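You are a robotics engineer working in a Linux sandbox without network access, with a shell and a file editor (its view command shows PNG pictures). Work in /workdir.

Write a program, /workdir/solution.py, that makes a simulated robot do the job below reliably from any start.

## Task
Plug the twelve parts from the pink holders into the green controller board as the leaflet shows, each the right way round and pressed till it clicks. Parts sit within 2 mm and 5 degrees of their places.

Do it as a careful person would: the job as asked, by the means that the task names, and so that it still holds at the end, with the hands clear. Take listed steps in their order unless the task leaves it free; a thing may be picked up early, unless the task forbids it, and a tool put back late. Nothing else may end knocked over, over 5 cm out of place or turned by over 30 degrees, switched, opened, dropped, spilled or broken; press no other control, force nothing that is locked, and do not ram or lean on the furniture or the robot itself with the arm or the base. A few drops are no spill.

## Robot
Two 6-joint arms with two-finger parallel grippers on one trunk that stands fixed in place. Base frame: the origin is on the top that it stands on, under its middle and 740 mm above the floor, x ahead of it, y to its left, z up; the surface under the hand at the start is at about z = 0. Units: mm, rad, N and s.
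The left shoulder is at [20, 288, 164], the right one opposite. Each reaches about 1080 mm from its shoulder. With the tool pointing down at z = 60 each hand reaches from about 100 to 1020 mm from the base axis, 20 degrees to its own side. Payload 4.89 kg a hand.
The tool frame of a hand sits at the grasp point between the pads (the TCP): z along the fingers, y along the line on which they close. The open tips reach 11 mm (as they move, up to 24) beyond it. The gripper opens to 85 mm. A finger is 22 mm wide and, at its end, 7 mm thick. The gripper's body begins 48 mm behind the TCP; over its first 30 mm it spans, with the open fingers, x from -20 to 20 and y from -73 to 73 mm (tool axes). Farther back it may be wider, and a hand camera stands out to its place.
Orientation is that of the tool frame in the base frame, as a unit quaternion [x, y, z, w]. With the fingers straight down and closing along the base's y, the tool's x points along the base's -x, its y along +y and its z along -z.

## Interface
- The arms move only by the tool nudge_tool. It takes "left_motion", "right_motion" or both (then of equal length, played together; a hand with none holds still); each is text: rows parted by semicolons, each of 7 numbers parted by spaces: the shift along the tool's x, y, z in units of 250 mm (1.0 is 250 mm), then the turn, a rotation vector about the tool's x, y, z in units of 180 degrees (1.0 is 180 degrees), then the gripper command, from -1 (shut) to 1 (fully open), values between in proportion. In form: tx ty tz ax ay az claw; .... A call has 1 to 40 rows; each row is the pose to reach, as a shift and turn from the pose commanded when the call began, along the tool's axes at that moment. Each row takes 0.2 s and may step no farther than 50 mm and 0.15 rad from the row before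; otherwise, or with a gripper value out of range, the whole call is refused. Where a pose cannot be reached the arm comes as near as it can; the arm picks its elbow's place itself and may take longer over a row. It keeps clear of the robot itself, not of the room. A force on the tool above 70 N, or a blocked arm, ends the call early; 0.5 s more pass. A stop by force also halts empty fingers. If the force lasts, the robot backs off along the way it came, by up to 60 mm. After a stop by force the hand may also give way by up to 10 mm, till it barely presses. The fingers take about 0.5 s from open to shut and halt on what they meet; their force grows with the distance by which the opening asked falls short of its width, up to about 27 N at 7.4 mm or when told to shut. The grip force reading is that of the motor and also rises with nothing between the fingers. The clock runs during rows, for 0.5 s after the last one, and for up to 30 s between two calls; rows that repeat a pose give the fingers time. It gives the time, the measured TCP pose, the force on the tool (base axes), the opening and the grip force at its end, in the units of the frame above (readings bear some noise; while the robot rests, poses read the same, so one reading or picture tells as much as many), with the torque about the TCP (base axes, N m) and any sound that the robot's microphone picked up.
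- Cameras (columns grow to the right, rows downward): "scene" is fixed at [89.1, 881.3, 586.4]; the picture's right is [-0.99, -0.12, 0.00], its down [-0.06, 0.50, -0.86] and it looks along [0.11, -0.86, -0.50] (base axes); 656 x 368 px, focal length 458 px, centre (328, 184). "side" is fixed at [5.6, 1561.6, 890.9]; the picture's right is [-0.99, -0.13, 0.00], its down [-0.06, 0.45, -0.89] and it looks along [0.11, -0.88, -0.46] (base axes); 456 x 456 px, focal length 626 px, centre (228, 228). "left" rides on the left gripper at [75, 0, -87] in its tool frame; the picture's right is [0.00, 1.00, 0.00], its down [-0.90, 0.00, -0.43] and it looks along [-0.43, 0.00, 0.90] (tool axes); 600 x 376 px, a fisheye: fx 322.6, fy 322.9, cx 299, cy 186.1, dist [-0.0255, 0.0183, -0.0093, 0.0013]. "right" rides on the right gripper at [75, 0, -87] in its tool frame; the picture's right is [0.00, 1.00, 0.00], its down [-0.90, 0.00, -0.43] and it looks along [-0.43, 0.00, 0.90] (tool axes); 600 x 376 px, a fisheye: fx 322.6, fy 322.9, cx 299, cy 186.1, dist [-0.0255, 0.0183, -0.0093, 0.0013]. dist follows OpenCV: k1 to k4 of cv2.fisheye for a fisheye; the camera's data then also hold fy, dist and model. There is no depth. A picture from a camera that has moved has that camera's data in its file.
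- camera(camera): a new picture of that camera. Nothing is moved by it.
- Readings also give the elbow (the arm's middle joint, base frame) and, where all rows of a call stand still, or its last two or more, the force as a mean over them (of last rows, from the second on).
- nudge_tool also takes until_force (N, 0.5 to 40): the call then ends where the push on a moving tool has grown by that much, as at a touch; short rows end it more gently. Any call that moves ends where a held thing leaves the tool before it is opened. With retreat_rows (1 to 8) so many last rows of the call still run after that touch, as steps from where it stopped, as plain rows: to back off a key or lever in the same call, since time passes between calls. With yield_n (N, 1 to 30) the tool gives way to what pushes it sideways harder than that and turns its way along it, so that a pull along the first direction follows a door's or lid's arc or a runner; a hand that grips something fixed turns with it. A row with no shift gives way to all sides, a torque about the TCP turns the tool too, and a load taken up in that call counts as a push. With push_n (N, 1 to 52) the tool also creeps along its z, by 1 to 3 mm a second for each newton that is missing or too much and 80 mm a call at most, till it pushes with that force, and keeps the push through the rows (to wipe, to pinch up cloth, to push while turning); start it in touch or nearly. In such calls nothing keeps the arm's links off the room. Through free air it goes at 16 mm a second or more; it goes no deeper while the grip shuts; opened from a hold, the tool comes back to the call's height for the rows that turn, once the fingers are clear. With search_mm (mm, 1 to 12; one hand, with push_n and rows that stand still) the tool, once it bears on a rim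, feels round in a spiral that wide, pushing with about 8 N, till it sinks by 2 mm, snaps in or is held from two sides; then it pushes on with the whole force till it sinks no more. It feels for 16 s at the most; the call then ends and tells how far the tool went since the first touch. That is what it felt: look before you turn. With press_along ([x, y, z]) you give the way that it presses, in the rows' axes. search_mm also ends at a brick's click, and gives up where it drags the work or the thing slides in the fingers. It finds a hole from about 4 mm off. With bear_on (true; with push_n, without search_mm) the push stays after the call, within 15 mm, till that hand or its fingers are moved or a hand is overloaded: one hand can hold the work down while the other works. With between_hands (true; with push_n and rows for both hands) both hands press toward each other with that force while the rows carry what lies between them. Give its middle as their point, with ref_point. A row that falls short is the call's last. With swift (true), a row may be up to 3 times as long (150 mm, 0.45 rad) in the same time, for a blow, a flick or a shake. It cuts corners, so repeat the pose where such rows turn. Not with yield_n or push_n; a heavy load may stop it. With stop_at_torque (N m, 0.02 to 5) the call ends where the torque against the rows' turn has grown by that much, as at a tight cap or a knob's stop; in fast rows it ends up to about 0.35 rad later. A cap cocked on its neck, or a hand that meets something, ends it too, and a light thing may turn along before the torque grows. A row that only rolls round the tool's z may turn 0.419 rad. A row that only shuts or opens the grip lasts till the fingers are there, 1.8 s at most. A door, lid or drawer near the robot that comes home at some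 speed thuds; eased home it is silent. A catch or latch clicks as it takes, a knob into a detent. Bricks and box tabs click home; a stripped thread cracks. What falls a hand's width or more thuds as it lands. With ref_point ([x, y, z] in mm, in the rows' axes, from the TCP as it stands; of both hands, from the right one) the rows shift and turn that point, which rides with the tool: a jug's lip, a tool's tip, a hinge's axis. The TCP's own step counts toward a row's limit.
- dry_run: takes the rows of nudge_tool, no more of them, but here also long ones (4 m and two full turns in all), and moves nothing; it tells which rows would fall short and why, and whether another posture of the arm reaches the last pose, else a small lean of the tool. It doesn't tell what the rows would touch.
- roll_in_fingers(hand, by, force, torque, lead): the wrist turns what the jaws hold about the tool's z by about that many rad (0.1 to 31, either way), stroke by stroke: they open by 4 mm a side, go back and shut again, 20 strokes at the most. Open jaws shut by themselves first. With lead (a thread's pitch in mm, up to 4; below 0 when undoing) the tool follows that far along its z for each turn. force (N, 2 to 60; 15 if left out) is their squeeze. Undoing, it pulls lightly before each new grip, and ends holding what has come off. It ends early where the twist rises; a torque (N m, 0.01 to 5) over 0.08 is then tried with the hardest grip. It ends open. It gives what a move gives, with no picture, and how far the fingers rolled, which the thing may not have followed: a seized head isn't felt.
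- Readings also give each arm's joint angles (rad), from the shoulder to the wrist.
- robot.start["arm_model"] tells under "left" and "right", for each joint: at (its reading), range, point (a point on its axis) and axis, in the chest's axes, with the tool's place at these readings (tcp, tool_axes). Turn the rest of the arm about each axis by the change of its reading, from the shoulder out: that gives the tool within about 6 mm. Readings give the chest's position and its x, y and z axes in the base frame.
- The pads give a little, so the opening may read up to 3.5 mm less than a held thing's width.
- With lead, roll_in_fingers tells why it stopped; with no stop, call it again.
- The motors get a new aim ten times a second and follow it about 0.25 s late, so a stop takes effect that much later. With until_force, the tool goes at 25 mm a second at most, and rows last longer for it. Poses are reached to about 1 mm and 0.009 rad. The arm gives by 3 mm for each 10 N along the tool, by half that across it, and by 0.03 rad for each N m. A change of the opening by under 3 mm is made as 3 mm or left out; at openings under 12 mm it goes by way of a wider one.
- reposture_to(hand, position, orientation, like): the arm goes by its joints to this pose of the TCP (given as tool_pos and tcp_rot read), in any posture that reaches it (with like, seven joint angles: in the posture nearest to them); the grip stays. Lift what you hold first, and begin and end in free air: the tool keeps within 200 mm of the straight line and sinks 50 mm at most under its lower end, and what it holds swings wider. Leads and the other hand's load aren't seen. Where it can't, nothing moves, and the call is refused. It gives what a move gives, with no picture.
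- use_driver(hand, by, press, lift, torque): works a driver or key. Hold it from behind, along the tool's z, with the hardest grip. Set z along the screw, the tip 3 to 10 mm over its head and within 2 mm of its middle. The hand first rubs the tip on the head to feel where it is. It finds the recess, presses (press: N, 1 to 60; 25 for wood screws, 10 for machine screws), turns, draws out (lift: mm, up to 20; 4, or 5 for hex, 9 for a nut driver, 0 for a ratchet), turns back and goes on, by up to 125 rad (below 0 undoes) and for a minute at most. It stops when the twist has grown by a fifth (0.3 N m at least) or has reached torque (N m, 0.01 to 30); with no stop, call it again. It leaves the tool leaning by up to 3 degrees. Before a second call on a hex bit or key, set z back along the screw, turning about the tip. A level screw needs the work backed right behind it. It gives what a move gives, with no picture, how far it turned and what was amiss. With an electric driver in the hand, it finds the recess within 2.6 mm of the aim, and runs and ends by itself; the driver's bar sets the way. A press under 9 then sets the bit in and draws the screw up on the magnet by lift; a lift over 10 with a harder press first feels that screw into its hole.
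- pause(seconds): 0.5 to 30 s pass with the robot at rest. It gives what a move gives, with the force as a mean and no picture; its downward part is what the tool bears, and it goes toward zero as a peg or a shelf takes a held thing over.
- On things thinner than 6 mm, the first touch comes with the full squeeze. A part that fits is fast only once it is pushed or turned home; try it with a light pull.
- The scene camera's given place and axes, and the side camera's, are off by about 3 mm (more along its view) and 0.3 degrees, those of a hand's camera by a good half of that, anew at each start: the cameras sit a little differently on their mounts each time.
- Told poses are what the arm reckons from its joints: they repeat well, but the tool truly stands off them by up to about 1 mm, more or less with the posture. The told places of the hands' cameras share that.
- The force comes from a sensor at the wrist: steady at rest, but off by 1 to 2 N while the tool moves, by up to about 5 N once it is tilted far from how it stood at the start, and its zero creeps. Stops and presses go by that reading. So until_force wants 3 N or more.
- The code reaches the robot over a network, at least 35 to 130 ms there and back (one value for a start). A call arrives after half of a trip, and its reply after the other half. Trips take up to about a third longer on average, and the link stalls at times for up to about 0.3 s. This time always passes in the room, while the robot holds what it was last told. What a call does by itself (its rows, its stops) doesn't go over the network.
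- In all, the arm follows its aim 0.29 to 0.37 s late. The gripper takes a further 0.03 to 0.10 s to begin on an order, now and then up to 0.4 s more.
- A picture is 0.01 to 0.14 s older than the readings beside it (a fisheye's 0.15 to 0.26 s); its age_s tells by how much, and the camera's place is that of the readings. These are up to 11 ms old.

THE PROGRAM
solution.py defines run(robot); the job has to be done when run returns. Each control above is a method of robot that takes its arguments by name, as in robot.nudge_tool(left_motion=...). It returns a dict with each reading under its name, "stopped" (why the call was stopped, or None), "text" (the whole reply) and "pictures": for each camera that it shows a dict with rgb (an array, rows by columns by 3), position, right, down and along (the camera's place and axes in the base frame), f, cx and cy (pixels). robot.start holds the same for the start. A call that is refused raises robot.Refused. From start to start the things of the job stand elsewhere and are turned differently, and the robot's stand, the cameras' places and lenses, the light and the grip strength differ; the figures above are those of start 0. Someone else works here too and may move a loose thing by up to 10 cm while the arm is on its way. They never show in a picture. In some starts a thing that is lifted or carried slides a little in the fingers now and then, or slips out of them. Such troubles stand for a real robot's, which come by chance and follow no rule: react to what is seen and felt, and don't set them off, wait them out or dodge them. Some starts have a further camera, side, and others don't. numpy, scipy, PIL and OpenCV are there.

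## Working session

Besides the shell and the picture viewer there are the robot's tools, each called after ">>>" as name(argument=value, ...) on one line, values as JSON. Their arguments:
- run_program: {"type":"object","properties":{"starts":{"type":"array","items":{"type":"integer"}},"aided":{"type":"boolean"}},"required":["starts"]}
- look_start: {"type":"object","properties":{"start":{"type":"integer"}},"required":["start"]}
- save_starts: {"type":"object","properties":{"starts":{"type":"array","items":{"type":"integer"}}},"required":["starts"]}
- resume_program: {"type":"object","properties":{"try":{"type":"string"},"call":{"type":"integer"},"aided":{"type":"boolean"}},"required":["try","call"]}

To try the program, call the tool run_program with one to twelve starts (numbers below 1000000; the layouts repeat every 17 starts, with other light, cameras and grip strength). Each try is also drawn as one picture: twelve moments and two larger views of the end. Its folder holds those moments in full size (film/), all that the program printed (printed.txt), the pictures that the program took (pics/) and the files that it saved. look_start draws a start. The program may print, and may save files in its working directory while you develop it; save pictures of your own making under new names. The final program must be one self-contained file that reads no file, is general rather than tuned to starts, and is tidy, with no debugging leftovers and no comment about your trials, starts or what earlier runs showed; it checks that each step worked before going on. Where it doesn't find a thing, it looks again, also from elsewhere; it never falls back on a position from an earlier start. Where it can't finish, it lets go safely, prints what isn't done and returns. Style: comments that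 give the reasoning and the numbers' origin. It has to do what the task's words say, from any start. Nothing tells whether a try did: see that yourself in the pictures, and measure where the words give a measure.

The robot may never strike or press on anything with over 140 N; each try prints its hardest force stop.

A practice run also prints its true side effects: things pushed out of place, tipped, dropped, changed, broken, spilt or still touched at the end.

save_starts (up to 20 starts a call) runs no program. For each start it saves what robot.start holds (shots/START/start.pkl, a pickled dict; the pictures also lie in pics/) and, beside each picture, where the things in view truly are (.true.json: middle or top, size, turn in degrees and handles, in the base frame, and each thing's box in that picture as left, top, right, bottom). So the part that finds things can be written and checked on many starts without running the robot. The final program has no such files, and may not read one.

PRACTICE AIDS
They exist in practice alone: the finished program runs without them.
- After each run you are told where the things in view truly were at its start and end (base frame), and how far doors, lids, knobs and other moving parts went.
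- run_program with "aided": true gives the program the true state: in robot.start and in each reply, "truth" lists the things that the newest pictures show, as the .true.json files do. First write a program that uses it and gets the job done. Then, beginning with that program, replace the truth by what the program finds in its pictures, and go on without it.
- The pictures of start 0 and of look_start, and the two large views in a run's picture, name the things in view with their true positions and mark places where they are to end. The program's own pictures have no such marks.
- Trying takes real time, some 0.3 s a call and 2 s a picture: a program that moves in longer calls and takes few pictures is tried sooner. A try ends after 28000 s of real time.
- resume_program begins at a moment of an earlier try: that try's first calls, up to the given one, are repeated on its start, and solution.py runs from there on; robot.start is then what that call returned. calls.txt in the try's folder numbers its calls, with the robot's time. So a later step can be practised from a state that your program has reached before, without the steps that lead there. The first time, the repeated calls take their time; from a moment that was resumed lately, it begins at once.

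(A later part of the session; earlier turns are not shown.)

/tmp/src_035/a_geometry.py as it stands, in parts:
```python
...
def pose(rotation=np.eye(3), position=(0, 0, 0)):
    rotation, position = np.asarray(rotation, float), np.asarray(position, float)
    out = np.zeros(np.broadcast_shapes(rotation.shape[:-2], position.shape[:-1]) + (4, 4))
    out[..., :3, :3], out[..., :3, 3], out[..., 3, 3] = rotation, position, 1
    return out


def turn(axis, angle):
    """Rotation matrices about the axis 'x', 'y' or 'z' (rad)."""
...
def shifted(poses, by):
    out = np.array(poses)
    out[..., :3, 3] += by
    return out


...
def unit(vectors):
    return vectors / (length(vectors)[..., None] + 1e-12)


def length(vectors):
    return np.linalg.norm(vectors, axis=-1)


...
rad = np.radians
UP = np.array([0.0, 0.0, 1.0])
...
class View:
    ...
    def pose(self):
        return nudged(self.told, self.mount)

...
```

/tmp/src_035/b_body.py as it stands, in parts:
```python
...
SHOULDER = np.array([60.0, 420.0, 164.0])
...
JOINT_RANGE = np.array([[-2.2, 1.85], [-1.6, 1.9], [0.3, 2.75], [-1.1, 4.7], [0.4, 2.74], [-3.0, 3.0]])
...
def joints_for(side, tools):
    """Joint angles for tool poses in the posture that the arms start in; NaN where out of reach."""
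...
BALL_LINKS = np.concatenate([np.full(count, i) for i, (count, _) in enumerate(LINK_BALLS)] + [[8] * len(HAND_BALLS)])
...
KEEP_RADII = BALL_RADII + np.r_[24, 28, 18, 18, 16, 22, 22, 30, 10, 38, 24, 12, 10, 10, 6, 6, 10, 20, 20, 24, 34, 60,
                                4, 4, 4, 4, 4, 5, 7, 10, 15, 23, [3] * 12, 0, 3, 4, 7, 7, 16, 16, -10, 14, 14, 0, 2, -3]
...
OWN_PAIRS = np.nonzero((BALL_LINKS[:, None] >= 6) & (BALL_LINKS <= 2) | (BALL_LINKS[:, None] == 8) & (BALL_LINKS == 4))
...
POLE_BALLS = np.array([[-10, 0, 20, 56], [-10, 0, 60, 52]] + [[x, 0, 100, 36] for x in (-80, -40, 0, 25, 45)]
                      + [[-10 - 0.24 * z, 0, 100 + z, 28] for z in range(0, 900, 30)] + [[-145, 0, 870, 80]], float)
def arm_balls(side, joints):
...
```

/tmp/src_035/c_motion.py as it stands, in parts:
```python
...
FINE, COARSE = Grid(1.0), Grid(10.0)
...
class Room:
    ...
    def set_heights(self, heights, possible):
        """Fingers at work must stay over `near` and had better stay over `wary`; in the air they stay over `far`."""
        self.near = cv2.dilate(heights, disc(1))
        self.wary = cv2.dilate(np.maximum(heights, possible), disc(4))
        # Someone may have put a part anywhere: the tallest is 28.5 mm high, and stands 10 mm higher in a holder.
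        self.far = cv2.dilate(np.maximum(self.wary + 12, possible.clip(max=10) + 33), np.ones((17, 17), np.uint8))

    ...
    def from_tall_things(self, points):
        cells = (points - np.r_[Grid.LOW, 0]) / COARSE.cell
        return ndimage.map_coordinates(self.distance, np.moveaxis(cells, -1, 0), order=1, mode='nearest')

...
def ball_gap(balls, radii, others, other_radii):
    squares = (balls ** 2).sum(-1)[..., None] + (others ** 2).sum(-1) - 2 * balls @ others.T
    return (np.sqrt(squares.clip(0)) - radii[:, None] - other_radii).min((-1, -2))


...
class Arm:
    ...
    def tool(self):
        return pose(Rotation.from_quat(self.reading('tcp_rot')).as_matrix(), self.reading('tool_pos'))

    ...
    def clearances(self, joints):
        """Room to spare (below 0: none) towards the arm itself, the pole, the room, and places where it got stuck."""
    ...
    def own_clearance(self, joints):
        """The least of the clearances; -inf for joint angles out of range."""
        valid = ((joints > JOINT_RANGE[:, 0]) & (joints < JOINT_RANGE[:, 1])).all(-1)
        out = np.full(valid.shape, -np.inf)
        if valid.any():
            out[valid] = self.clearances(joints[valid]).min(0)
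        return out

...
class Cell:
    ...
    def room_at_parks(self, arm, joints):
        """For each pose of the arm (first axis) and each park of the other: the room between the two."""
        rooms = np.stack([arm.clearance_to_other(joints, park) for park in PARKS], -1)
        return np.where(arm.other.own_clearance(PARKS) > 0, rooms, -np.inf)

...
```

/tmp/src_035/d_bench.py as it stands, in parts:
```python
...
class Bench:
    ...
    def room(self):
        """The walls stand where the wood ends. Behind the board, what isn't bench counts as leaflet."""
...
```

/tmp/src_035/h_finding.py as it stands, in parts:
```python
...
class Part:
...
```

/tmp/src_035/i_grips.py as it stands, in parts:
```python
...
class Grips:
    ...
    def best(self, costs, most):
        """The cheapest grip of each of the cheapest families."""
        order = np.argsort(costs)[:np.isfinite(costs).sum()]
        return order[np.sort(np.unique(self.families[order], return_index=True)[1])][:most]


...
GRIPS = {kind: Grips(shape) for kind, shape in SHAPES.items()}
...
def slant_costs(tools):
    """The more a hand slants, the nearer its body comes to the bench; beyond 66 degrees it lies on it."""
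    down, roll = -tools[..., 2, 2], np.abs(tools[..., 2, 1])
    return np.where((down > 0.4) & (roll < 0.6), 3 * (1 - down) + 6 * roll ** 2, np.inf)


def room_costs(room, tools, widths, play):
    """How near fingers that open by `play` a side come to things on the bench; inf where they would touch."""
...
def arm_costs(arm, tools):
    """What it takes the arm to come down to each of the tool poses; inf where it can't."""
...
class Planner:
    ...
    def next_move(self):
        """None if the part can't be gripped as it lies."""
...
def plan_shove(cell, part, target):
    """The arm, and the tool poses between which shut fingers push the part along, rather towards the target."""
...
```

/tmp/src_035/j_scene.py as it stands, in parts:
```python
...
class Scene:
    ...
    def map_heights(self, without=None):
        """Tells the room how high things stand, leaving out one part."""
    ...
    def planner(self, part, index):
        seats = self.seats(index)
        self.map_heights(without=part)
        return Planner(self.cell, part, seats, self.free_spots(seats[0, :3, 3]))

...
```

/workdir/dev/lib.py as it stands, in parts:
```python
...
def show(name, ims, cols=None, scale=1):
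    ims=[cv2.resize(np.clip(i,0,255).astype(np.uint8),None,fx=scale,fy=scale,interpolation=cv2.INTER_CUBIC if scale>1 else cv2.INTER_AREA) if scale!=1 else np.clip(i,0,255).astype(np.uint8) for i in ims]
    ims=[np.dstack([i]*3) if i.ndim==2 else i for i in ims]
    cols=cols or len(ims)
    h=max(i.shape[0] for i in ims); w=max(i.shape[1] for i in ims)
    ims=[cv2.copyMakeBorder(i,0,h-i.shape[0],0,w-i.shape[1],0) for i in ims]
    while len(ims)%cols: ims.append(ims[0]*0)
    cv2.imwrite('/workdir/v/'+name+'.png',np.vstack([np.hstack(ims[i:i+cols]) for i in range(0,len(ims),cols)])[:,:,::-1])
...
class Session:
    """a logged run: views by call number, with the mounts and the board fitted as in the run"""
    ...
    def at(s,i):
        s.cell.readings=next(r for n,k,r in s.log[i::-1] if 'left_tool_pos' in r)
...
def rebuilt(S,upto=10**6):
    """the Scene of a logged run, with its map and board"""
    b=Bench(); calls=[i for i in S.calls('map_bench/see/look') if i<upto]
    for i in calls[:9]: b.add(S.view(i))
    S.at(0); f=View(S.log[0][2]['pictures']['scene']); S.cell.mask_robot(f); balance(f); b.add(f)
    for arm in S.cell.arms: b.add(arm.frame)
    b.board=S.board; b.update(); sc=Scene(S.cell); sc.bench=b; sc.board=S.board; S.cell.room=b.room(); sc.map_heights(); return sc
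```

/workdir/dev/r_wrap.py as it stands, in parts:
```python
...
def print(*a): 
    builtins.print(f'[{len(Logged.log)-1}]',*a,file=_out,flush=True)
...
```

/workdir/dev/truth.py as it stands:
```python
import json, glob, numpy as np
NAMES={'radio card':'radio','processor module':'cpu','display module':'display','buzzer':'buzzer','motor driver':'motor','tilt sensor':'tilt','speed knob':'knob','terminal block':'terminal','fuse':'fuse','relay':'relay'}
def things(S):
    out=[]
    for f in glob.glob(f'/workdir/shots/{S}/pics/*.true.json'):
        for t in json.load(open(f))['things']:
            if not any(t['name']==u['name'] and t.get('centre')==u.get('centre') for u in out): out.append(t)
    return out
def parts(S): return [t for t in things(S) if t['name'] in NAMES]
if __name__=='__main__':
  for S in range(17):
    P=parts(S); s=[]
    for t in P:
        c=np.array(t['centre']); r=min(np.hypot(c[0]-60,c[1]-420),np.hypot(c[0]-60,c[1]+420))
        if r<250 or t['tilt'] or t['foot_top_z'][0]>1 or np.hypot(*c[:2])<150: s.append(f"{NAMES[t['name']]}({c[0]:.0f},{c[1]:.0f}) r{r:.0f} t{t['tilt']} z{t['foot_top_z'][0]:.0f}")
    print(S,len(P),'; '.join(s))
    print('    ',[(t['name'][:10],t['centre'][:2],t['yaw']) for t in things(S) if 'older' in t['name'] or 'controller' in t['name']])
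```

```bash
cd /workdir && sed -n 1080,1382p solution.py
```

```text
SHAPES = make_shapes()
GREYS = [kind for kind, shape in SHAPES.items() if length(shape.colour[:2]) < 0.4]      # no hue tells these apart


def likeness(colours, paint):
    """From -1 to 1: how well the colours go with a paint's."""
    hue, strength = colours[..., :2], length(paint[:2])
    if strength > 0.4:
        # Glare and deep shade both wash a hue out, but keep its direction; it counts while it outdoes the wood's.
        along = hue @ paint[:2] / strength
        aside = length(hue - along[..., None] * paint[:2] / strength)
        weakest = 0.28 + max(WOOD[:2] @ paint[:2] / strength, 0)
        misfit = np.maximum(aside / (0.1 + 0.22 * along.clip(0)), (strength - along).clip(0) / (strength - weakest))
        if paint[1] < 0 and paint[0] < 0:      # the board is green too, but bluer at the same brightness
            misfit = np.maximum(misfit, 1 + 4 * (hue[..., 1] + np.minimum(0.43 * (5.6 - colours[..., 2]), 0.63)))
    else:
        # Greys take on some of the wood's hue in its light, the more the darker they are.
        wood = hue @ WOOD[:2] / (WOOD[:2] @ WOOD[:2])
        aside = length(hue - wood.clip(-0.2, 1)[..., None] * WOOD[:2])
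        brighter = colours[..., 2] - paint[2]
        misfit = np.maximum(aside / 0.16, (wood + 0.7 * brighter).clip(0) / 1.15 if paint[2] < 4 else
                            np.maximum(wood.clip(0) / 0.68, -brighter / 1.0))
    return np.tanh(4 * (1 - misfit)).astype(np.float32)


class Window:
    """The piece of a view round a point, straightened, with what the search asks of it laid out as maps."""

    def __init__(self, view, shape, centre, half=45.0):
        self.shape, self.eye = shape, view.eye
        distance = length(centre - self.eye)
        self.native = view.focal[0] / distance      # pixels per mm
        self.scale = min(1.6 * self.native, 4.0)
        self.size = int(2 * half * self.scale)
        along = unit(centre - self.eye)
        right = unit(np.cross(view.pose[:3, 1], along))
        self.axes = np.array([right, np.cross(along, right), along])
        lens = np.diag([self.scale * distance] * 2 + [1]) + np.outer((self.size / 2, self.size / 2, 0), UP)
        self.projection = lens @ np.c_[self.axes, -self.axes @ self.eye]
        steps = (np.arange(self.size) + 0.5 - self.size / 2) / self.scale
        pixels = view.project(centre + steps[None, :, None] * self.axes[0] + steps[:, None, None] * self.axes[1])
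        self.clear = view.shows(pixels).astype(np.float32)
        self.clear[[0, -1]] = self.clear[:, [0, -1]] = 0
        colours = sample(view.colours, pixels)
        self.paint = np.array([likeness(colours, shape.colour), likeness(colours, np.array([0.12, -0.15, 3.4])),
                               likeness(colours, np.array([0.07, -0.12, 4.8])), np.zeros_like(self.clear)])
        self.paint[DARK] = np.maximum(self.paint[DARK], self.paint[BODY] - 1.2) * 0.7
        coloured = self.paint[BODY].clip(0) * (length(shape.colour[:2]) > 0.4)
        self.paint[METAL] = 0.5 * (self.paint[LIGHT].clip(0) - coloured) - 0.1
        self.paint *= self.clear
        self.brightness = colours[..., 2]
        self.shade = self.brightness - cv2.GaussianBlur(self.brightness, (0, 0), SHADE_BLUR * self.scale)
        # Edges, as their strength times their doubled direction. Soft changes are shadow or glare and are taken
        # off; a faint edge counts nearly as much as a strong one, unless the strong one is right beside it.
        pixel = self.scale / self.native
        logs = cv2.GaussianBlur(np.log(sample(view.smooth, pixels) + 12), (0, 0), 0.3 * pixel)
        logs -= cv2.GaussianBlur(logs, (0, 0), 2.5 * pixel)
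        doubled = ((cv2.Sobel(logs, -1, 1, 0) + 1j * cv2.Sobel(logs, -1, 0, 1)) ** 2).sum(-1) * (pixel / 8) ** 2
        self.edges = -doubled / (cv2.dilate(np.abs(doubled), disc(2.5 * pixel)) + 0.02 ** 2) * self.clear
        self.blurred = {}
        self.slip = np.zeros(3)      # by how much things seem shifted in this view

    def maps(self, blur):
        """Paints, edges and shade, blurred by so many mm."""
        def soften(image):
            return cv2.GaussianBlur(image, (0, 0), blur * self.scale).ravel()

        if blur not in self.blurred:
            self.blurred[blur] = (np.concatenate([soften(layer) for layer in self.paint]),
                                  (soften(self.edges.real) + 1j * soften(self.edges.imag))
                                  * np.float32(np.hypot(1, 1.2 * blur * self.native)), soften(self.shade))
        return self.blurred[blur]

    def scores(self, poses, blur, count):
        """For each pose of the part: how well colours, edges and prints agree, judged by `count` points each."""
        shape = self.shape
        paints, edges, shade = self.maps(blur)
        onto = (self.projection @ shifted(poses, self.slip)).astype(np.float32)
        towards = ((self.eye - place(poses, shape.middle[None])) @ poses[:, :3, :3])[:, 0]
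        sight = (towards.astype(np.float32) @ SIGHTS.T).argmax(1)

        def cells(points):
            u, v, w = (onto[..., :3] @ points.T + onto[..., 3:]).swapaxes(0, 1)
            column, row = ((value / w).astype(np.int32).clip(0, self.size - 1) for value in (u, v))
            return row * self.size + column

        weights = shape.face_weights[sight, :count].astype(np.float32)
        colour = (weights * paints[cells(shape.points[:count]) + shape.paints[:count] * self.size ** 2]).mean(1) * 4
        weights = shape.halo_weights[sight, :count]
        halo = (weights * paints[cells(shape.halo[:count])].clip(0)).sum(1) / (weights.sum(1) + 1)
        x, y = ((self.axes[:2] @ poses[:, :3, :3]).astype(np.float32) @ shape.tangents[:count].T).swapaxes(0, 1)
        found = edges[cells(shape.edge_points[:count])]
        along = (found.real * (x * x - y * y) + found.imag * 2 * x * y) / (x * x + y * y + 0.01)
        outline = (shape.edge_weights[sight, :count] * along).mean(1)
        prints = np.zeros(len(poses))
        if blur < 1 and shape.pattern.any():
            where = cells(shape.print_points[:2 * count])
            weights = shape.print_weights[sight, :2 * count] * self.clear.ravel()[where]
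            share = weights.mean(1, keepdims=True) + 1e-6
            seen, wanted = (values - (weights * values).mean(1, keepdims=True) / share
                            for values in (shade[where], shape.pattern[:2 * count]))
            spreads = (weights * (seen ** 2 + 0.04 ** 2)).mean(1) * (weights * (wanted ** 2 + 0.05 ** 2)).mean(1)
            prints = ((weights * seen * wanted).mean(1) / np.sqrt(spreads + 1e-9) - 0.12) * np.sqrt(share[:, 0])
        return np.stack([colour, halo, outline, prints], -1)

    def tone(self, where):
        """How bright the part's body would be at this pose."""
        shape = self.shape
        sight = (SIGHTS @ ((self.eye - where[:3, 3]) @ where[:3, :3])).argmax()
        showing = shape.points[(shape.face_weights[sight] > 0.1) & (shape.paints == BODY)]
        pixels = place(self.projection @ shifted(where, self.slip), showing)
        return np.median(sample(self.brightness, pixels[:, :2] / pixels[:, 2:]))


def stepped(poses, middle, steps):
    """The poses turned about their point `middle` by steps[..., 3:] and shifted by steps[..., :3], in base axes."""
    rotations = Rotation.from_rotvec(steps[..., 3:].reshape(-1, 3)).as_matrix().reshape(steps.shape[:-1] + (3, 3))
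    rotations = rotations @ poses[..., :3, :3]
    return pose(rotations, place(poses, middle[None])[..., 0, :] + steps[..., :3] - rotations @ middle)


CUBE_TURNS = Rotation.create_group('O').as_matrix()
LEVEL = np.diag([1.0, 1, 0, 0, 0, 1])      # the freedom of a part that stands on something level


class Search:
    """Looks for the pose of a part that explains several views best."""
    # Each stage: blur (mm), points, first and last size of the steps tried (mm), rounds.
    ROUGH, CLOSE, FINE = (2.0, 100, 3.0, 1.2, 5), (0.8, 250, 1.3, 0.5, 6), (0.2, 600, 0.5, 0.08, 12)
    WEIGHTS = (0.5, -0.3, 1, 0.6)      # of colour, halo, outline and print

    def __init__(self, shape, views, centre, prior=lambda poses: 0):
        self.shape, self.prior = shape, prior
        self.windows = [Window(view, shape, centre) for view in views]
        self.random = np.random.default_rng(0)

    def terms(self, poses, stage=FINE):
        return np.mean([np.concatenate([window.scores(some, *stage[:2]) for some in batches(poses, 60000 // stage[1])])
                        for window in self.windows], 0)

    def score(self, poses, stage=FINE):
        return self.terms(poses, stage) @ self.WEIGHTS + self.prior(poses)

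    def sharpness(self, where):
        """How well the part's edges and print show at this pose, whatever glare has done to its colour."""
        return self.terms(where[None])[0] @ (0, 0, 1, 0.5)

    def certainty(self, where):
        """Above 0.2 for a part that is there: its edges show, and its colour fills its outline and ends there."""
        colour, halo, _, _ = self.terms(where[None])[0]
        certainty = self.sharpness(where) * np.clip(1.3 * colour + 0.7, 0, 1) * np.clip(1.2 - 1.4 * halo, 0, 1)
        if length(self.shape.colour[:2]) > 0.4:
            return certainty
        # On the whole a grey body shows 0.4 +- 0.3 brighter than its paint; the knob's and the buzzer's are 0.9 apart.
        off = np.mean([window.tone(where) for window in self.windows]) - self.shape.colour[2] - 0.4
        return certainty * np.clip(1.5 - abs(off) / 0.8, 0.5, 1)

    def improve(self, poses, stage, keep=1, freedom=np.eye(6), spin=True):
        """Tries random steps from each pose and follows the better ones; returns the best distinct poses."""
        sizes, middle = np.r_[1, 1, 1, [1.3 / self.shape.half.max()] * 3], self.shape.middle
        for size in np.geomspace(*stage[2:]):
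            steps = (self.random.normal(0, size, (len(poses), 10, 6)) * sizes) @ freedom.T
            steps = np.concatenate([steps, -steps], 1)
            scores = self.score(stepped(poses[:, None], middle, steps).reshape(-1, 4, 4), stage)
            weights = (np.log(5.5) - np.log(1 + (-scores).reshape(len(poses), -1).argsort(1).argsort(1))).clip(0)
            poses = stepped(poses, middle, (weights[..., None] * steps).sum(1) / weights.sum(1)[:, None])
        return self.distinct(poses, stage, keep, spin)

    def distinct(self, poses, stage, keep, spin=True):
        """The best poses that differ; without `spin`, a round part's turn about its axis is no difference."""
        poses = poses[np.argsort(-self.score(poses, stage))]
        marks = place(poses, self.shape.middle + 10 * np.eye(3)[0 if spin or not self.shape.is_round else 2:])
        kept, left = [], np.ones(len(poses), bool)
        while left.any() and len(kept) < keep:
            kept.append(left.argmax())
            left &= length(marks - marks[kept[-1]]).max(1) > 3
        return poses[kept]

    def roughly(self, centre):
        """Poses that fit, the best first, for a part that lies in any way with its middle near the centre."""
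        level = (turn('z', np.arange(6) * np.pi / 12)[:, None] @ CUBE_TURNS).reshape(-1, 3, 3)
        poses, middle = np.zeros((0, 4, 4)), self.shape.middle
        for scatter, count in ((5, 30), (1, 80)):      # the first pass only tells where it is
            rotations = np.r_[level, level, Rotation.random(1200, self.random).as_matrix()]
            tried = pose(rotations, centre - rotations @ middle + self.random.normal(0, scatter, (len(rotations), 3)))
            tried = np.r_[poses, self.distinct(tried, self.ROUGH, count, False)]
            poses = self.improve(tried, self.ROUGH, count // 3, spin=False)
            centre = place(poses[0], middle[None])[0]
        return self.improve(poses, self.CLOSE, 4, spin=False)

    def exactly(self, poses):
        """Turned over or round, a part has much the same outline; so this tries those ways, and then looks closely."""
        body = UP * (self.shape.bottom + self.shape.top) / 2

        def turned(poses, turns):
            return (poses[:, None] @ pose(turns, body - turns @ body)).reshape(-1, 4, 4)

        others = self.distinct(turned(poses, CUBE_TURNS), self.CLOSE, 25, False)
        poses = self.improve(np.r_[poses, others], self.CLOSE, 8, spin=False)
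        if self.shape.is_round:      # only the print tells its ends and its spin, and that takes a close look
            spins = turned(self.improve(poses, self.FINE, 3, spin=False), turn('z', np.arange(36) * np.pi / 18))
            poses = np.r_[self.distinct(spins, self.FINE, 5),
                          self.distinct(turned(spins[:36], turn('x', [np.pi])), self.FINE, 3)]
        return self.improve(poses, self.FINE, 8)

    def reconciled(self, where, freedom=np.eye(6)):
        """The score, the certainty and the pose when each view may be shifted a little on its own.

        The arm's errors differ from view to view, by up to 2.5 mm, which is more than the finest clues are large.
        """
        grid, toll = np.mgrid[-4:5, -4:5].reshape(2, -1).T, 0.01
        for rounds in (((0.75, 0.5, 300), (0.15, 0.2, 600)), ((0.15, 0.2, 600),)):
            for window in self.windows:
                window.slip = window.slip * (len(rounds) == 1)
                for step, blur, count in rounds:
                    shifts = step * grid @ window.axes[:2]
                    scores = window.scores(shifted(np.tile(where, (len(shifts), 1, 1)), shifts), blur, count) @ self.WEIGHTS
                    window.slip = window.slip + shifts[(scores - toll * length(window.slip + shifts) ** 2).argmax()]
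            # What the views' shifts have in common is the part's.
            across = np.concatenate([window.axes[:2] for window in self.windows]) @ freedom[:3, :3]
            slips = np.concatenate([window.axes[:2] @ window.slip for window in self.windows])
            common = np.linalg.solve(across.T @ across + 0.02 * np.eye(3), across.T @ slips)
            for window in self.windows:
                window.slip = window.slip - common
            where = self.improve(shifted(where, common)[None], (0.2, 600, 0.35, 0.08, 7), 1, freedom)[0]
        tolls = [toll * length(window.axes[:2] @ window.slip) ** 2 for window in self.windows]
        return self.score(where[None])[0] - np.mean(tolls), self.certainty(where), where

    def settled(self, fit):
        """The fit with the part exactly level on the bench or a holder, if it is nearly so and fits as well."""
        where = fit[2]
        face = where[2, :3] * (np.abs(where[2, :3]) > np.cos(rad(9)))
        lowest = place(where, self.shape.hull)[:, 2].min()
        ground = min((0, HOLDER_TOP), key=lambda height: abs(height - lowest))
        if face.any() and abs(lowest - ground) < 3.5:
            level = stepped(where, self.shape.middle, np.r_[0, 0, 0, np.cross(where[:3, :3] @ unit(face), UP)])
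            level[2, 3] += ground - place(level, self.shape.hull)[:, 2].min()
            level = self.reconciled(level, LEVEL)
            if level[0] > 0.88 * fit[0]:
                return level
        return fit

    def best_fit(self, centre):
        """The certainty, the pose, and by how much that leads over any pose that would call for another grip."""
        fits = sorted(map(self.reconciled, self.exactly(self.roughly(centre))), key=lambda fit: -fit[0])
        _, certainty, where = self.settled(fits[0])
        # The axis always matters, and which way round it is does when it stands.
        axes = [0, 2] if where[2, 2] > 0.7 and self.shape.turns == 1 else [2]
        rivals = [score for score, _, other in fits if length((other - where)[:3, axes].T).max() > 0.5]
        return certainty, where, fits[0][0] - max(rivals, default=0)


# ---------------------------------------------------------------- choosing where to look from

def hidden_by_balls(eyes, points, balls, radii):
    """For each eye and point: whether one of that eye's balls lies between them."""
    rays = points - eyes[:, None]
    centres = balls - eyes[:, None]
    along = unit(rays) @ centres.swapaxes(1, 2)
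    miss = (centres ** 2).sum(-1)[:, None] - along ** 2
    return ((miss < radii ** 2) & (along > 0) & (along < length(rays)[..., None])).any(-1)


def viewpoints(arm, points, distances, tilt, avoid, side):
    """Tool poses from which the arm's camera sees the points, and their costs, the best first.

    Good is: all points in sight, near, about `tilt` off the vertical, a short way for the arm, from the
    direction `side` (if that isn't zero), and from elsewhere and turned otherwise than the views in `avoid`.
    """
    cell, target = arm.cell, points.mean(0)
    # The target stands above the picture's middle, where the open fingers don't cover it.
    yaw, pitch, above, aside, distance = np.array(list(itertools.product(
        rad(np.arange(0, 360, 30)), rad([-30, -15, 0, 15, 30, 45]), rad([9, 21]), rad([-28, 0, 28]), distances))).T
    axes = turn('z', yaw) @ turn('y', pitch) @ DOWN
    rays = (axes @ CAMERA[:3, :3] @ turn('x', above) @ turn('y', aside))[..., 2]
    eyes = target - distance[:, None] * rays
    tools = pose(axes, eyes - axes @ CAMERA[:3, 3])
    joints = joints_for(arm.side, tools)
    cost = (3 * np.log(distance / min(distances)) + ((np.arccos(-rays[:, 2]) - tilt) / rad(22)) ** 2
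            + 0.5 * length(joints - arm.joints) + 0.5 * pitch ** 2 + 12 * rays @ side)
    for view in avoid:
        cost += 4 * np.exp(-(length(rays - unit(target - view.eye)) / 0.5) ** 2)
        cost += 4 * np.exp(-(length(axes[..., 1] - view.pose[:3, 0]) / 1.1) ** 2)
    keep = np.nonzero(arm.own_clearance(joints) > 0)[0]
    keep = keep[np.argsort(cost[keep])][:500]
    fingers = place(tools[keep], hand_points(85))
    keep = keep[(fingers[..., 2] > cell.room.far[FINE.index(fingers)]).all(-1)]
    parks = cell.room_at_parks(arm, joints[keep]) > 10
    keep, parks = keep[parks.any(1)], parks[parks.any(1)]
    if not len(keep):
        return []
    balls = np.concatenate([arm_balls(arm.side, joints[keep])[:, BALL_LINKS < 8],
                            arm_balls(-arm.side, PARKS[parks.argmax(1)]),
                            np.broadcast_to(POLE_BALLS[:, :3], (len(keep), len(POLE_BALLS), 3))], 1)
    radii = np.r_[BALL_RADII[BALL_LINKS < 8], BALL_RADII, POLE_BALLS[:, 3]] + 6
    in_sight = (arm.frame.shows(arm.frame.lens(place(inverse(tools[keep] @ CAMERA), points)))
                & ~hidden_by_balls(eyes[keep], points, balls, radii))
    behind_leaflet = cell.room.from_tall_things(np.linspace(target, eyes[keep], 12)[2:]).min(0) < 0
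    cost = cost[keep] + 12 * (1 - in_sight.mean(1)) + 0.7 * ~parks[:, 0] + 8 * behind_leaflet
    return [(cost[i], tools[keep[i]]) for i in np.argsort(cost)[:5] if in_sight[i].mean() > 0.4]


# ---------------------------------------------------------------- finding the parts
```

```bash
cd /workdir && cat dev/logs.py dev/r_wrap.py; cat > dev/t_corner.py <<'EOF'
exec(open('/workdir/dev/lib.py').read())
S=Session('031_start306'); sc=rebuilt(S); S.at(60)
print(sc.cell.room.right_wall, sc.cell.room.back_wall)
show('flat',[sc.bench.flat*255.],1,2)
for kind,idx in (('buzzer',3),):
    part=Part(kind,pose(turn('z',rad(45)),(157,-484,0)),1); part.examined=True; sc.loose=[part]
    t=time.time(); P=sc.planner(part,idx); m=P.next_move(); print(m and (m.arm.name,m.cost,m.plugs,m.is_skew),time.time()-t)
    g=GRIPS[kind]; tools=part.pose@g.tools
    c=g.costs+slant_costs(tools); some=np.isfinite(c); print('slant ok',some.sum(),'room ok',np.isfinite(room_costs(sc.cell.room,tools[some],g.widths[some],2.5)).sum())
    for arm in sc.cell.arms:
        j=joints_for(arm.side,tools[some]); ok=np.isfinite(j).all(1); inr=((j>JOINT_RANGE[:,0])&(j<JOINT_RANGE[:,1])).all(1)
        print(arm.name,'ik',ok.sum(),'range',inr.sum(),'arm ok',np.isfinite(arm_costs(arm,tools[some])).sum())
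        if inr.any():
            cl=arm.clearances(j[inr]); rp=sc.cell.room_at_parks(arm,j[inr]); best=np.argsort(-np.minimum(cl.min(0),rp.max(1)))[:6]
            for b in best: print('   ',cl[:,b],rp[b],j[inr][b],tools[some][inr][b][:3,2])
EOF
python dev/t_corner.py
```

```text
import pickle
def records(run):
    out=[]
    with open(f'/workdir/runs/{run}/log.pkl','rb') as f:
        while True:
            try: out.append(pickle.load(f))
            except Exception: return out


import pickle, time, resource, builtins, sys, traceback
np.set_printoptions(precision=2, suppress=True, linewidth=200)
_T0=time.time()
_out=open('out.txt','w')
def print(*a): 
    builtins.print(f'[{len(Logged.log)-1}]',*a,file=_out,flush=True)
_NAMES={'radio card':'radio','processor module':'cpu','display module':'display','buzzer':'buzzer','motor driver':'motor','tilt sensor':'tilt','speed knob':'knob','terminal block':'terminal','fuse':'fuse','relay':'relay'}
class Logged:
    """dev: records every call"""
    log=[]; truth=[]
    def __init__(s, robot):
        s.r=robot; s.start=robot.start; s.Refused=robot.Refused; s.f=open('log.pkl','wb'); s.add('start',{},robot.start)
    def add(s,name,k,r):
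        s.log.append(0); r=dict(r)
        if name not in('start','camera'): r.pop('pictures',None)
        else: Logged.truth=r.get('truth') or []
        if r.get('heard') and 'snap' not in str(r['heard']): print('   HEARD',r['heard'])
        if r.get('stopped') and not any(w in r['stopped'] for w in('it sank','as much as was asked')): print('   STOPPED',r['stopped'][:200])
        pickle.dump((name+':'+'/'.join(f.name for f in traceback.extract_stack()[-8:-2] if f.name not in('act','play','run','_run','<module>','_examine')),k,r),s.f); s.f.flush()
    def __getattr__(s, name):
        f=getattr(s.r,name)
        def call(**k):
            if time.time()-_T0>2700: raise SystemExit('watchdog')
            r=f(**k); s.add(name,k,r); return r
        return call
_old_examine=Scene.examine
def _examine(self,part,*a):
    _old_examine(self,part,*a)
    near=[t for t in Logged.truth if t['name'] in _NAMES and (length(t['centre'][:2]-part.middle[:2])<20 or not part.examined and _NAMES[t['name']]==part.kind)]
    if Logged.truth: print('      truth',[(_NAMES[t['name']],t['centre'],t['yaw'],t['tilt']) for t in near])
Scene.examine=_examine
_run=run
def run(robot):
    t0=time.time()
    try: _run(Logged(robot))
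    except BaseException: print(traceback.format_exc()); raise
    finally: print('real',round(time.time()-t0),'cpu',round(time.process_time()),'MB',resource.getrusage(0).ru_maxrss//1024)
-596.0 698.0
None 1.7334182262420654
slant ok 5364 room ok 1527
left ik 2954 range 2479 arm ok 0
    [124.77  15.18 744.23  15.33] [-9.21 -9.21 -9.21 -9.21  -inf] [ 1.06  1.37  0.39  1.35  0.58 -2.05] [-0.84 -0.22 -0.5 ]
    [124.78  15.13 744.2   15.15] [-9.45 -9.45 -9.45 -9.45  -inf] [1.06 1.37 0.39 1.35 0.58 1.09] [-0.84 -0.22 -0.5 ]
    [124.79  14.98 744.11  14.68] [-10.08 -10.08 -10.08 -10.08   -inf] [ 1.06  1.37  0.39  1.35  0.58 -2.05] [-0.84 -0.22 -0.5 ]
    [124.79  14.93 744.08  14.5 ] [-10.32 -10.32 -10.32 -10.32   -inf] [1.06 1.37 0.39 1.35 0.58 1.1 ] [-0.84 -0.22 -0.5 ]
    [124.78  17.25 744.19  20.89] [-10.75 -10.75 -10.75 -10.75   -inf] [ 1.06  1.36  0.39  1.34  0.58 -2.05] [-0.84 -0.22 -0.5 ]
    [124.78  17.25 744.19  20.88] [-10.76 -10.76 -10.76 -10.76   -inf] [1.06 1.36 0.39 1.34 0.58 1.09] [-0.84 -0.22 -0.5 ]
right ik 2958 range 788 arm ok 0
    [  4.9  151.94  95.81   8.91] [298.69 212.14 228.93 205.14 398.52] [-0.96 -0.35  2.73  1.96  1.9   2.51] [-0.48  0.13 -0.87]
    [  4.34 153.05  95.17   9.43] [299.67 212.6  229.67 205.9  399.05] [-0.96 -0.35  2.73  1.97  1.9   2.51] [-0.48  0.13 -0.87]
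    [  3.51 154.79  94.18  10.24] [301.24 213.36 230.86 207.12 399.91] [-0.97 -0.34  2.74  1.98  1.9   2.51] [-0.48  0.13 -0.87]
    [  2.95 151.95  95.81   8.91] [298.69 212.14 228.93 205.15 398.53] [-0.96 -0.35  2.73  1.96  1.9  -0.63] [-0.48  0.13 -0.87]
    [  2.91 156.14  93.44  10.85] [302.46 213.96 231.8  208.08 400.58] [-0.97 -0.34  2.74  1.99  1.9   2.51] [-0.48  0.13 -0.87]
    [  2.48 153.05  95.17   9.44] [299.68 212.61 229.68 205.91 399.06] [-0.96 -0.35  2.73  1.97  1.9  -0.63] [-0.48  0.13 -0.87]
```

```bash
cd /workdir && cat > dev/t_corner2.py <<'EOF'
exec(open('/workdir/dev/lib.py').read())
S=Session('031_start306'); sc=rebuilt(S); S.at(60)
room=sc.cell.room; z=np.zeros(FINE.shape,np.float32); room.set_heights(z,z)
print(room.from_tall_things(np.array([[157,-484,50.],[60,-420,10],[100,-520,20]])))
def ok(arm,tools,ways):
    joints=joints_for(arm.side,np.array([tools]+ways)); some=np.nonzero(np.ptp(joints,axis=0).max(-1)<0.6)[0]
    if not len(some): return 0
    c=arm.own_clearance(joints[0,some]); some=some[c>0]
    if not len(some): return 0
    some=some[::max(1,len(some)//150)]
    c=arm.own_clearance(joints[:,some]).min(0); some=some[c>0]
    if not len(some): return 0
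    rooms=np.min([arm.cell.room_at_parks(arm,a[some]) for a in joints[:2]],0).max(1)
    return (rooms>0).sum()
def hov(tools,up,h=45):
    closing=tools[...,:3,1]; return shifted(tools,h*unit(up-closing*(closing@up)[...,None]))
kind=sys.argv[1]; g=GRIPS[kind]
for side in (-1,1):
  print('side',side)
  for r in (88,95,105,115,130,145,160):
    line=''
    for a in range(-120,121,15):
        away=np.array([np.cos(rad(a)),np.sin(rad(a)),0]); p=SHOULDER*(1,side,0)+r*away
        where=pose(turn('z',rad(20)),p); tools=where@g.tools
        c=g.costs+slant_costs(tools); some=np.isfinite(c); c[some]+=room_costs(room,tools[some],g.widths[some],2.5) if not line else rc; 
        if not line: rc=c[some]-(g.costs+slant_costs(tools))[some]
        t=tools[g.best(c,400)]
        cur=sum(ok(arm,t,[hov(t,UP),shifted(t,45*UP)]) for arm in sc.cell.arms)
        up=unit(UP+away); sl=cur or sum(ok(arm,t,[hov(t,up),shifted(t,45*up)]) for arm in sc.cell.arms)
        only=sl or sum(ok(arm,t,[t,t]) for arm in sc.cell.arms)
        line+=' '+('#' if cur else 's' if sl else 'o' if only else '.')
    print(f'{r:4d}',line)
EOF
time (python dev/t_corner2.py buzzer > /tmp/c1.txt & python dev/t_corner2.py cpu > /tmp/c2.txt; wait); paste /tmp/c1.txt /tmp/c2.txt
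```

```text
[193.57 305.64 226.08]	[193.57 305.64 226.08]
side -1	side -1
  88  . . . . . . . . . . . . . . . . .	  88  . . . . . . . . . . . . . . . . .
  95  . . . . . . . . . . . . . . . . .	  95  . . . . . . . . . . . . . . . . .
 105  . . . . . . . . . # # # # # # # #	 105  . . . . . . . . . . . . . . . # #
 115  . . . . . . . s # # # # # # # # #	 115  . . . . . . . . . # # . . . . # #
 130  . . . . . . o # # # # # # # # # #	 130  . . . . . . . . # # # # . # # # #
 145  . . . . . . # # # # # # # # # # #	 145  . . . . . . # # # # # # # # # # #
 160  . . . . . . # # # # # # # # # # #	 160  . . . . . . # # # # # # # # # # #
side 1	side 1
  88  . . . . . . . . . . . . . . . . .	  88  . . . . . . . . . . . . . . . . .
  95  . . . . . . . . . . . . . . . . .	  95  . . . . . . . . . . . . . . . . .
 105  # # # # # # # # # s # # # # # . .	 105  . . . # # . . . . . . . . . . . .
 115  # # # # # # # # # # # # # # # # .	 115  . . # # # # . . . # # . . . . . .
 130  # # # # # # # # # # # # # # # # #	 130  . # # # # # # . # # # # . # # . .
 145  # # # # # # # # # # # # # # # # #	 145  . # # # # # # # # # # # # # # . .
 160  # # # # # # # # # # # # # # # # #	 160  # # # # # # # # # # # # # # # . .
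real	0m13.442s
user	0m22.313s
sys	0m0.641s
```

```bash
cd /workdir && ls dev; grep -l dry_run dev/*.py; cat > dev/t_corner3.py <<'EOF'
exec(open('/workdir/dev/lib.py').read())
S=Session('031_start306'); sc=rebuilt(S); S.at(60)
for kind,idx in (('buzzer',3),('cpu',1)):
  for d in (5,10,15,20):
    Arm.caution=property(lambda s:-d)
    part=Part(kind,pose(turn('z',rad(45)),(157,-484,0)),1); part.examined=True; sc.loose=[part]
    t=time.time(); P=sc.planner(part,idx); m=P.next_move(); print(kind,d,m and (m.arm.name,round(m.cost,1),m.plugs,m.is_skew,(part.pose@m.grip)[:3,2],(part.pose@m.grip)[:3,1]),round(time.time()-t,1))
    try:
        sc.map_heights(); arm,tool,end=plan_shove(sc.cell,part,np.array([300,-400,0.])); print('   shove',arm.name,tool[:3,3],end[:3,3],tool[:3,2])
    except Stuck: print('   no shove')
EOF
python dev/t_corner3.py
```

```text
brief.sh
build.py
fake.py
lib.py
lint.py
logm.py
logs.py
mont.py
old_run.py
r_data.py
r_drop.py
r_dry.py
r_flag.py
r_log.py
r_skew.py
r_survey.py
r_wrap.py
t1.py
t2.py
t3.py
t4.py
t5.py
t6.py
t7.py
t8.py
t_awk.py
t_awk2.py
t_awk3.py
t_board.py
t_board2.py
t_board3.py
t_calls.py
t_carry.py
t_cast.py
t_col.py
t_col2.py
t_conf.py
t_corner.py
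t_corner2.py
t_dim.py
t_disp.py
t_exam.py
t_exam2.py
t_find.py
t_fit.py
t_full.py
t_ghost.py
t_grips.py
t_head.py
t_head2.py
t_hit.py
t_hue.py
t_hue2.py
t_hue3.py
t_hue4.py
t_insp.py
t_keep.py
t_kin.py
t_kind.py
t_kind2.py
t_layouts.py
t_map.py
t_mem.py
t_onboard.py
t_q.py
t_route.py
t_route2.py
t_see.py
t_short.py
t_slide.py
t_slips.py
t_top.py
t_trap.py
t_x.py
t_zone.py
truth.py
x_base.py
x_cam.py
x_kin.py
x_wiggle.py
dev/r_dry.py
buzzer 5 ('right', np.float64(9.8), False, False, array([-0.48,  0.13, -0.87]), array([-0.26, -0.97,  0.  ])) 1.4
   no shove
buzzer 10 ('right', np.float64(21.3), False, False, array([-0.48,  0.13, -0.87]), array([-0.26, -0.97,  0.  ])) 1.2
   no shove
buzzer 15 ('right', np.float64(20.3), False, False, array([-0.48,  0.13, -0.87]), array([-0.26, -0.97,  0.  ])) 1.3
   no shove
buzzer 20 ('right', np.float64(19.8), False, False, array([-0.48,  0.13, -0.87]), array([-0.26, -0.97,  0.  ])) 1.3
   no shove
cpu 5 None 0.9
   no shove
cpu 10 None 0.9
   no shove
cpu 15 None 0.8
   no shove
cpu 20 ('right', np.float64(15.0), False, True, array([-0.84, -0.22, -0.5 ]), array([-0.26,  0.97,  0.  ])) 0.9
   no shove
```

```bash
cd /workdir && cat dev/r_dry.py; cat dev/t_keep.py | head -70; ls -d runs/*; ls /tmp/*.pkl | head -30
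```

```text
import pickle, time, re
def run(robot):
    cell=Cell(robot); cell.room.back_wall=690; cell.room.right_wall=min(cell.room.right_wall,-590)
    L,R=cell.arms; seed=int(abs(L.tool[0,3])*10); rng=np.random.default_rng(seed); out=[]; t0=time.time()
    for arm in cell.arms:
        T=arm.tool; T[2,3]=max(T[2,3],350); arm.slide(T,40)
    R.go_joints(PARKS[0])
    def raw(q):
        balls=arm_balls(-1,q); a,b=OWN_PAIRS
        own=(length(balls[:,a]-balls[:,b])-BALL_RADII[a]-BALL_RADII[b]).min(-1)
        return np.stack([own,ball_gap(balls,BALL_RADII,POLE_BALLS[:,:3],POLE_BALLS[:,3]),R.clearance_to_other(q)+SELF_MARGIN])
    for pi,park in enumerate(PARKS):
        R.go_joints(PARKS[0]); L.go_joints(park); R.go(pose(turn('z',rad(0))@DOWN,(400,-150,360)))
        q0=R.joints; n=0
        while n<45:
            kind=n%3 if pi<2 else 2*(n%3>0)
            r=rng.uniform(80,330); a=rng.uniform(-2,2)
            p=[np.array([60+r*np.cos(a),-420+r*np.sin(a)]),np.array([rng.uniform(0,150),rng.uniform(-150,150)]),np.array([60+r*np.cos(a),420+r*np.sin(a)])][kind]
            T=pose(turn('z',rng.uniform(-np.pi,np.pi))@turn('y',rng.normal(0,.45))@turn('x',rng.normal(0,.1))@DOWN,(*p,rng.uniform(25,110) if rng.random()<.75 else rng.uniform(100,500)))
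            q1=joints_for(-1,T)
            if not (np.isfinite(q1).all() and (q1>JOINT_RANGE[:,0]).all() and (q1<JOINT_RANGE[:,1]+(0,0,.06,0,0,0)).all()): continue
            Q=np.linspace(q0,q1,400); c=raw(Q); m=c.min(0)
            if m.min()>15 or c[:,np.argmax(m<15)].argmin()!=kind: continue
            W=tool_at(-1,Q); W=W[:,:3,3]-242*W[:,:3,2]
            if length(W[:,:2]-(60,-420)).min()<160: continue
            i0=np.argmax(m<(60 if kind else 35)); i1=np.argmax(m<-12) if m.min()<-12 else 399
            if i0<10: continue
            idx=np.r_[np.linspace(0,i0,11)[1:-1],np.linspace(i0,i1,31)].astype(int)
            steps=offset(R.tool,tool_at(-1,Q[idx]))/(250,250,250,np.pi,np.pi,np.pi)
            try: rep=robot.dry_run(right_motion='; '.join(' '.join(f'{v:.6f}' for v in (*s,1)) for s in steps))
            except robot.Refused as e: continue
            out.append((Q[idx],L.joints,kind,rep['text'])); n+=1
        pickle.dump(out,open('dry.pkl','wb'))
        if time.time()-t0>420: break
    print(len(out),time.time()-t0)
from lib import *
D=[e for f in glob.glob('runs/*/dry.pkl') for e in pickle.load(open(f,'rb'))]
free=[];stop=[]
for Q,L,kind,text in D:
    m=re.search(r'fall short: rows? (\d+)',text)
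    n=int(m[1])-1 if m else len(Q)
    if m and 'meet' not in text: continue
    free+=[(-1,q,L) for q in Q[max(n-3,0):n]] if n>0 else []
    if m and n>0: stop.append((-1,Q[n],L))
for run,i in (('022_start33',272),('022_start9',126),('022_start9',393),('022_start9',396)):
    S=Session(run); S.at(i); arm=next(a for a in S.cell.arms if a.name+'_motion' in S.log[i][1]); stop.append((arm.side,arm.joints,arm.other.joints))
def clear(e,extra):
    side,q,o=e; R=np.r_[KEEP_RADII,extra[:,3]]; links=np.r_[BALL_LINKS,[8]*len(extra)]
    b=np.r_[arm_balls(side,q),place(tool_at(side,q),extra[:,:3])]; ob=np.r_[arm_balls(-side,o),place(tool_at(-side,o),extra[:,:3])]
    a,c=np.nonzero((links[:,None]>=6)&(links<=2)|(links[:,None]==8)&(links==4))
    return np.array([(length(b[a]-b[c])-R[a]-R[c]).min(),ball_gap(b,R,POLE_BALLS[:,:3],POLE_BALLS[:,3]+6),ball_gap(b,R,ob,R)])
print(len(D),len(free),len(stop))
for y,z,r in ((0,0,0),(42,-5,20),(42,-5,26),(42,-8,32),(48,-20,30),(48,-20,36),(45,-25,36),(45,-25,42)):
    ex=np.array([[0,y,z,r],[0,-y,z,r]],float)
    s=np.array([clear(e,ex).min() for e in stop]); f=np.array([clear(e,ex).min() for e in free])
    print(y,z,r,'stops pct',np.percentile(s,[5,50,90,97,100]).round(),'>0:',(s>0).sum(),s[-4:].round(),'free',np.percentile(f,[5,25,50]).round())
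runs/002_start1
runs/003_start0
runs/004_start0
runs/006_start17
runs/007_start4
runs/008_start4
runs/009_start4
runs/010_start4
runs/011_start4
runs/012_start4
runs/013_start10
runs/014_start10
runs/014_start14
runs/014_start2
runs/015_start18
runs/015_start19
runs/015_start24
runs/015_start26
runs/015_start31
runs/015_start33
runs/016_start19
runs/016_start2
runs/016_start36
runs/017_start0
runs/017_start1
runs/017_start16
runs/017_start9
runs/018_start9
runs/019_start1
runs/019_start14
runs/019_start16
runs/019_start2
runs/020_start3
runs/020_start33
runs/020_start4
runs/020_start5
runs/020_start6
runs/020_start7
runs/021_start10
runs/021_start11
runs/021_start12
runs/021_start4
runs/021_start8
runs/021_start9
runs/022_start0
runs/022_start13
runs/022_start15
runs/022_start16
runs/022_start33
runs/022_start9
runs/023_start12
runs/023_start13
runs/023_start2
runs/023_start33
runs/023_start4
runs/023_start9
runs/024_start102
runs/024_start103
runs/024_start104
runs/024_start105
runs/024_start106
runs/024_start107
runs/025_start108
runs/025_start109
runs/025_start110
runs/025_start111
runs/025_start112
runs/025_start113
runs/026_start114
runs/026_start115
runs/026_start116
runs/026_start117
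runs/026_start118
runs/026_start119
runs/031_start111
runs/031_start114
runs/031_start116
runs/031_start302
runs/031_start306
runs/031_start353
runs/032_start410
runs/032_start412
runs/032_start413
runs/032_start415
runs/032_start416
runs/032_start418
runs/032_start420
runs/032_start424
runs/033_start300
runs/033_start301
runs/033_start303
runs/033_start307
runs/033_start309
runs/033_start314
runs/034_start303
runs/034_start314
runs/034_start433
runs/034_start435
runs/034_start437
runs/034_start439
runs/034_start441
runs/034_start443
runs/035_start500
runs/035_start501
runs/035_start502
runs/035_start503
runs/035_start504
runs/035_start505
runs/035_start506
runs/035_start507
runs/035_start508
runs/035_start509
runs/035_start510
runs/035_start511
/tmp/015_start18.pkl
/tmp/015_start19.pkl
/tmp/015_start24.pkl
/tmp/015_start26.pkl
/tmp/015_start31.pkl
/tmp/015_start33.pkl
/tmp/awk_pose.pkl
/tmp/b9.pkl
/tmp/casts.pkl
/tmp/cols.pkl
/tmp/exam0.pkl
/tmp/exam1.pkl
/tmp/fits0.pkl
/tmp/fits3.pkl
/tmp/head.pkl
/tmp/hues.pkl
/tmp/kinds.pkl
/tmp/kinds_res0.pkl
/tmp/kinds_res1.pkl
/tmp/log.pkl
/tmp/sess_017_start0.pkl
/tmp/sess_017_start1.pkl
/tmp/sess_017_start16.pkl
/tmp/sess_017_start9.pkl
/tmp/sess_019_start1.pkl
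/tmp/sess_019_start14.pkl
/tmp/sess_019_start16.pkl
/tmp/sess_019_start2.pkl
/tmp/sess_020_start3.pkl
/tmp/sess_020_start33.pkl
```

```bash
cd /workdir && cat > dev/t_keep2.py <<'EOF'
exec(open('/workdir/dev/lib.py').read())
D=[e for f in glob.glob('runs/*/dry.pkl') for e in pickle.load(open(f,'rb'))]
def clear(q,o):
    b=arm_balls(-1,q); ob=arm_balls(1,o); a,c=OWN_PAIRS
    g=length(b[a]-b[c])-KEEP_RADII[a]-KEEP_RADII[c]
    return np.array([g.min(),ball_gap(b,KEEP_RADII,POLE_BALLS[:,:3],POLE_BALLS[:,3]+6),ball_gap(b,KEEP_RADII,ob,KEEP_RADII)]),(a[g.argmin()],c[g.argmin()])
for kind in range(3):
    st=[];fr=[];prs=[]
    for Q,L,k,text in D:
        m=re.search(r'fall short: rows? (\d+)',text); n=int(m[1])-1 if m else len(Q)
        if k!=kind or m and 'meet' not in text or n==0: continue
        c,pr=clear(Q[min(n,len(Q)-1)],L); (st if m else fr).append(c.min())
        if m and kind==0: prs.append((pr,round(c.min())))
    print(kind,len(st),np.percentile(st,[5,25,50,75,90,100]).round(),'free to',len(fr),np.percentile(fr,[5,50,95]).round() if fr else '')
    if kind==0:
        by={}
        for (a,c),v in prs: by.setdefault((int(a),int(BALL_LINKS[c])),[]).append(v)
        for k in sorted(by): print('  ',k,'hand ball',k[0]-44,sorted(by[k]))
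EOF
python dev/t_keep2.py
```

```text
0 206 [-32. -24. -17.  -8.  -3.   0.] free to 4 [-53. -29.  -7.]
   (37, 2) hand ball -7 [-38, -17, -12, -11, -10, -10, -10, -9, -8, -7, -7, -6, -6, -6, -5, -5, -4, -4, -4, -4, -4, -4, -4, -3, -3, -3, -3, -3, -3, -3, -3, -2, -1, -1, -1, -1, 0, 0]
   (47, 1) hand ball 3 [-26, -23, -14, -13, -8, -7, -7, -6, -6, -2]
   (48, 1) hand ball 4 [-28, -17, -16, -15, -9, -9, -8, -3, -3]
   (49, 1) hand ball 5 [-26, -25, -21]
   (50, 1) hand ball 6 [-36, -11]
   (52, 0) hand ball 8 [-24, -22, -20]
   (52, 1) hand ball 8 [-34, -34, -33, -32, -31, -31, -30, -28, -28, -27, -27, -27, -26, -25, -25, -24, -24, -23, -23, -23, -23, -22, -22, -21, -21, -21, -21, -21, -20, -20, -20, -20, -19, -19, -19, -19, -18, -17, -17, -17, -17, -17, -16, -16, -16, -15, -15, -15, -13, -13, -12, -12, -11, -11]
   (53, 0) hand ball 9 [-27, -26, -21]
   (53, 1) hand ball 9 [-37, -37, -33, -33, -32, -32, -32, -31, -31, -31, -31, -30, -29, -29, -29, -29, -28, -28, -28, -28, -28, -27, -27, -26, -26, -25, -25, -24, -24, -24, -24, -24, -23, -23, -22, -22, -21, -20, -15, -15, -14, -11, -11, -11, -9, -9, -8, -5, -3]
   (54, 1) hand ball 10 [-19, -19, -19, -19, -18, -18, -18, -17, -17, -16, -16, -16, -14, -14, -14, -13, -13, -13, -13, -11, -11, -11, -11, -10, -10, -7, -7, -6, -5, -4, -3, -3, -2, -2]
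   (56, 1) hand ball 12 [-8]
1 22 [-32. -26. -15. -13. -13.  -2.] free to 51 [-49. -26.  -6.]
2 314 [-43. -26. -19. -14. -10.   6.] free to 15 [-41.  -9.   9.]
```

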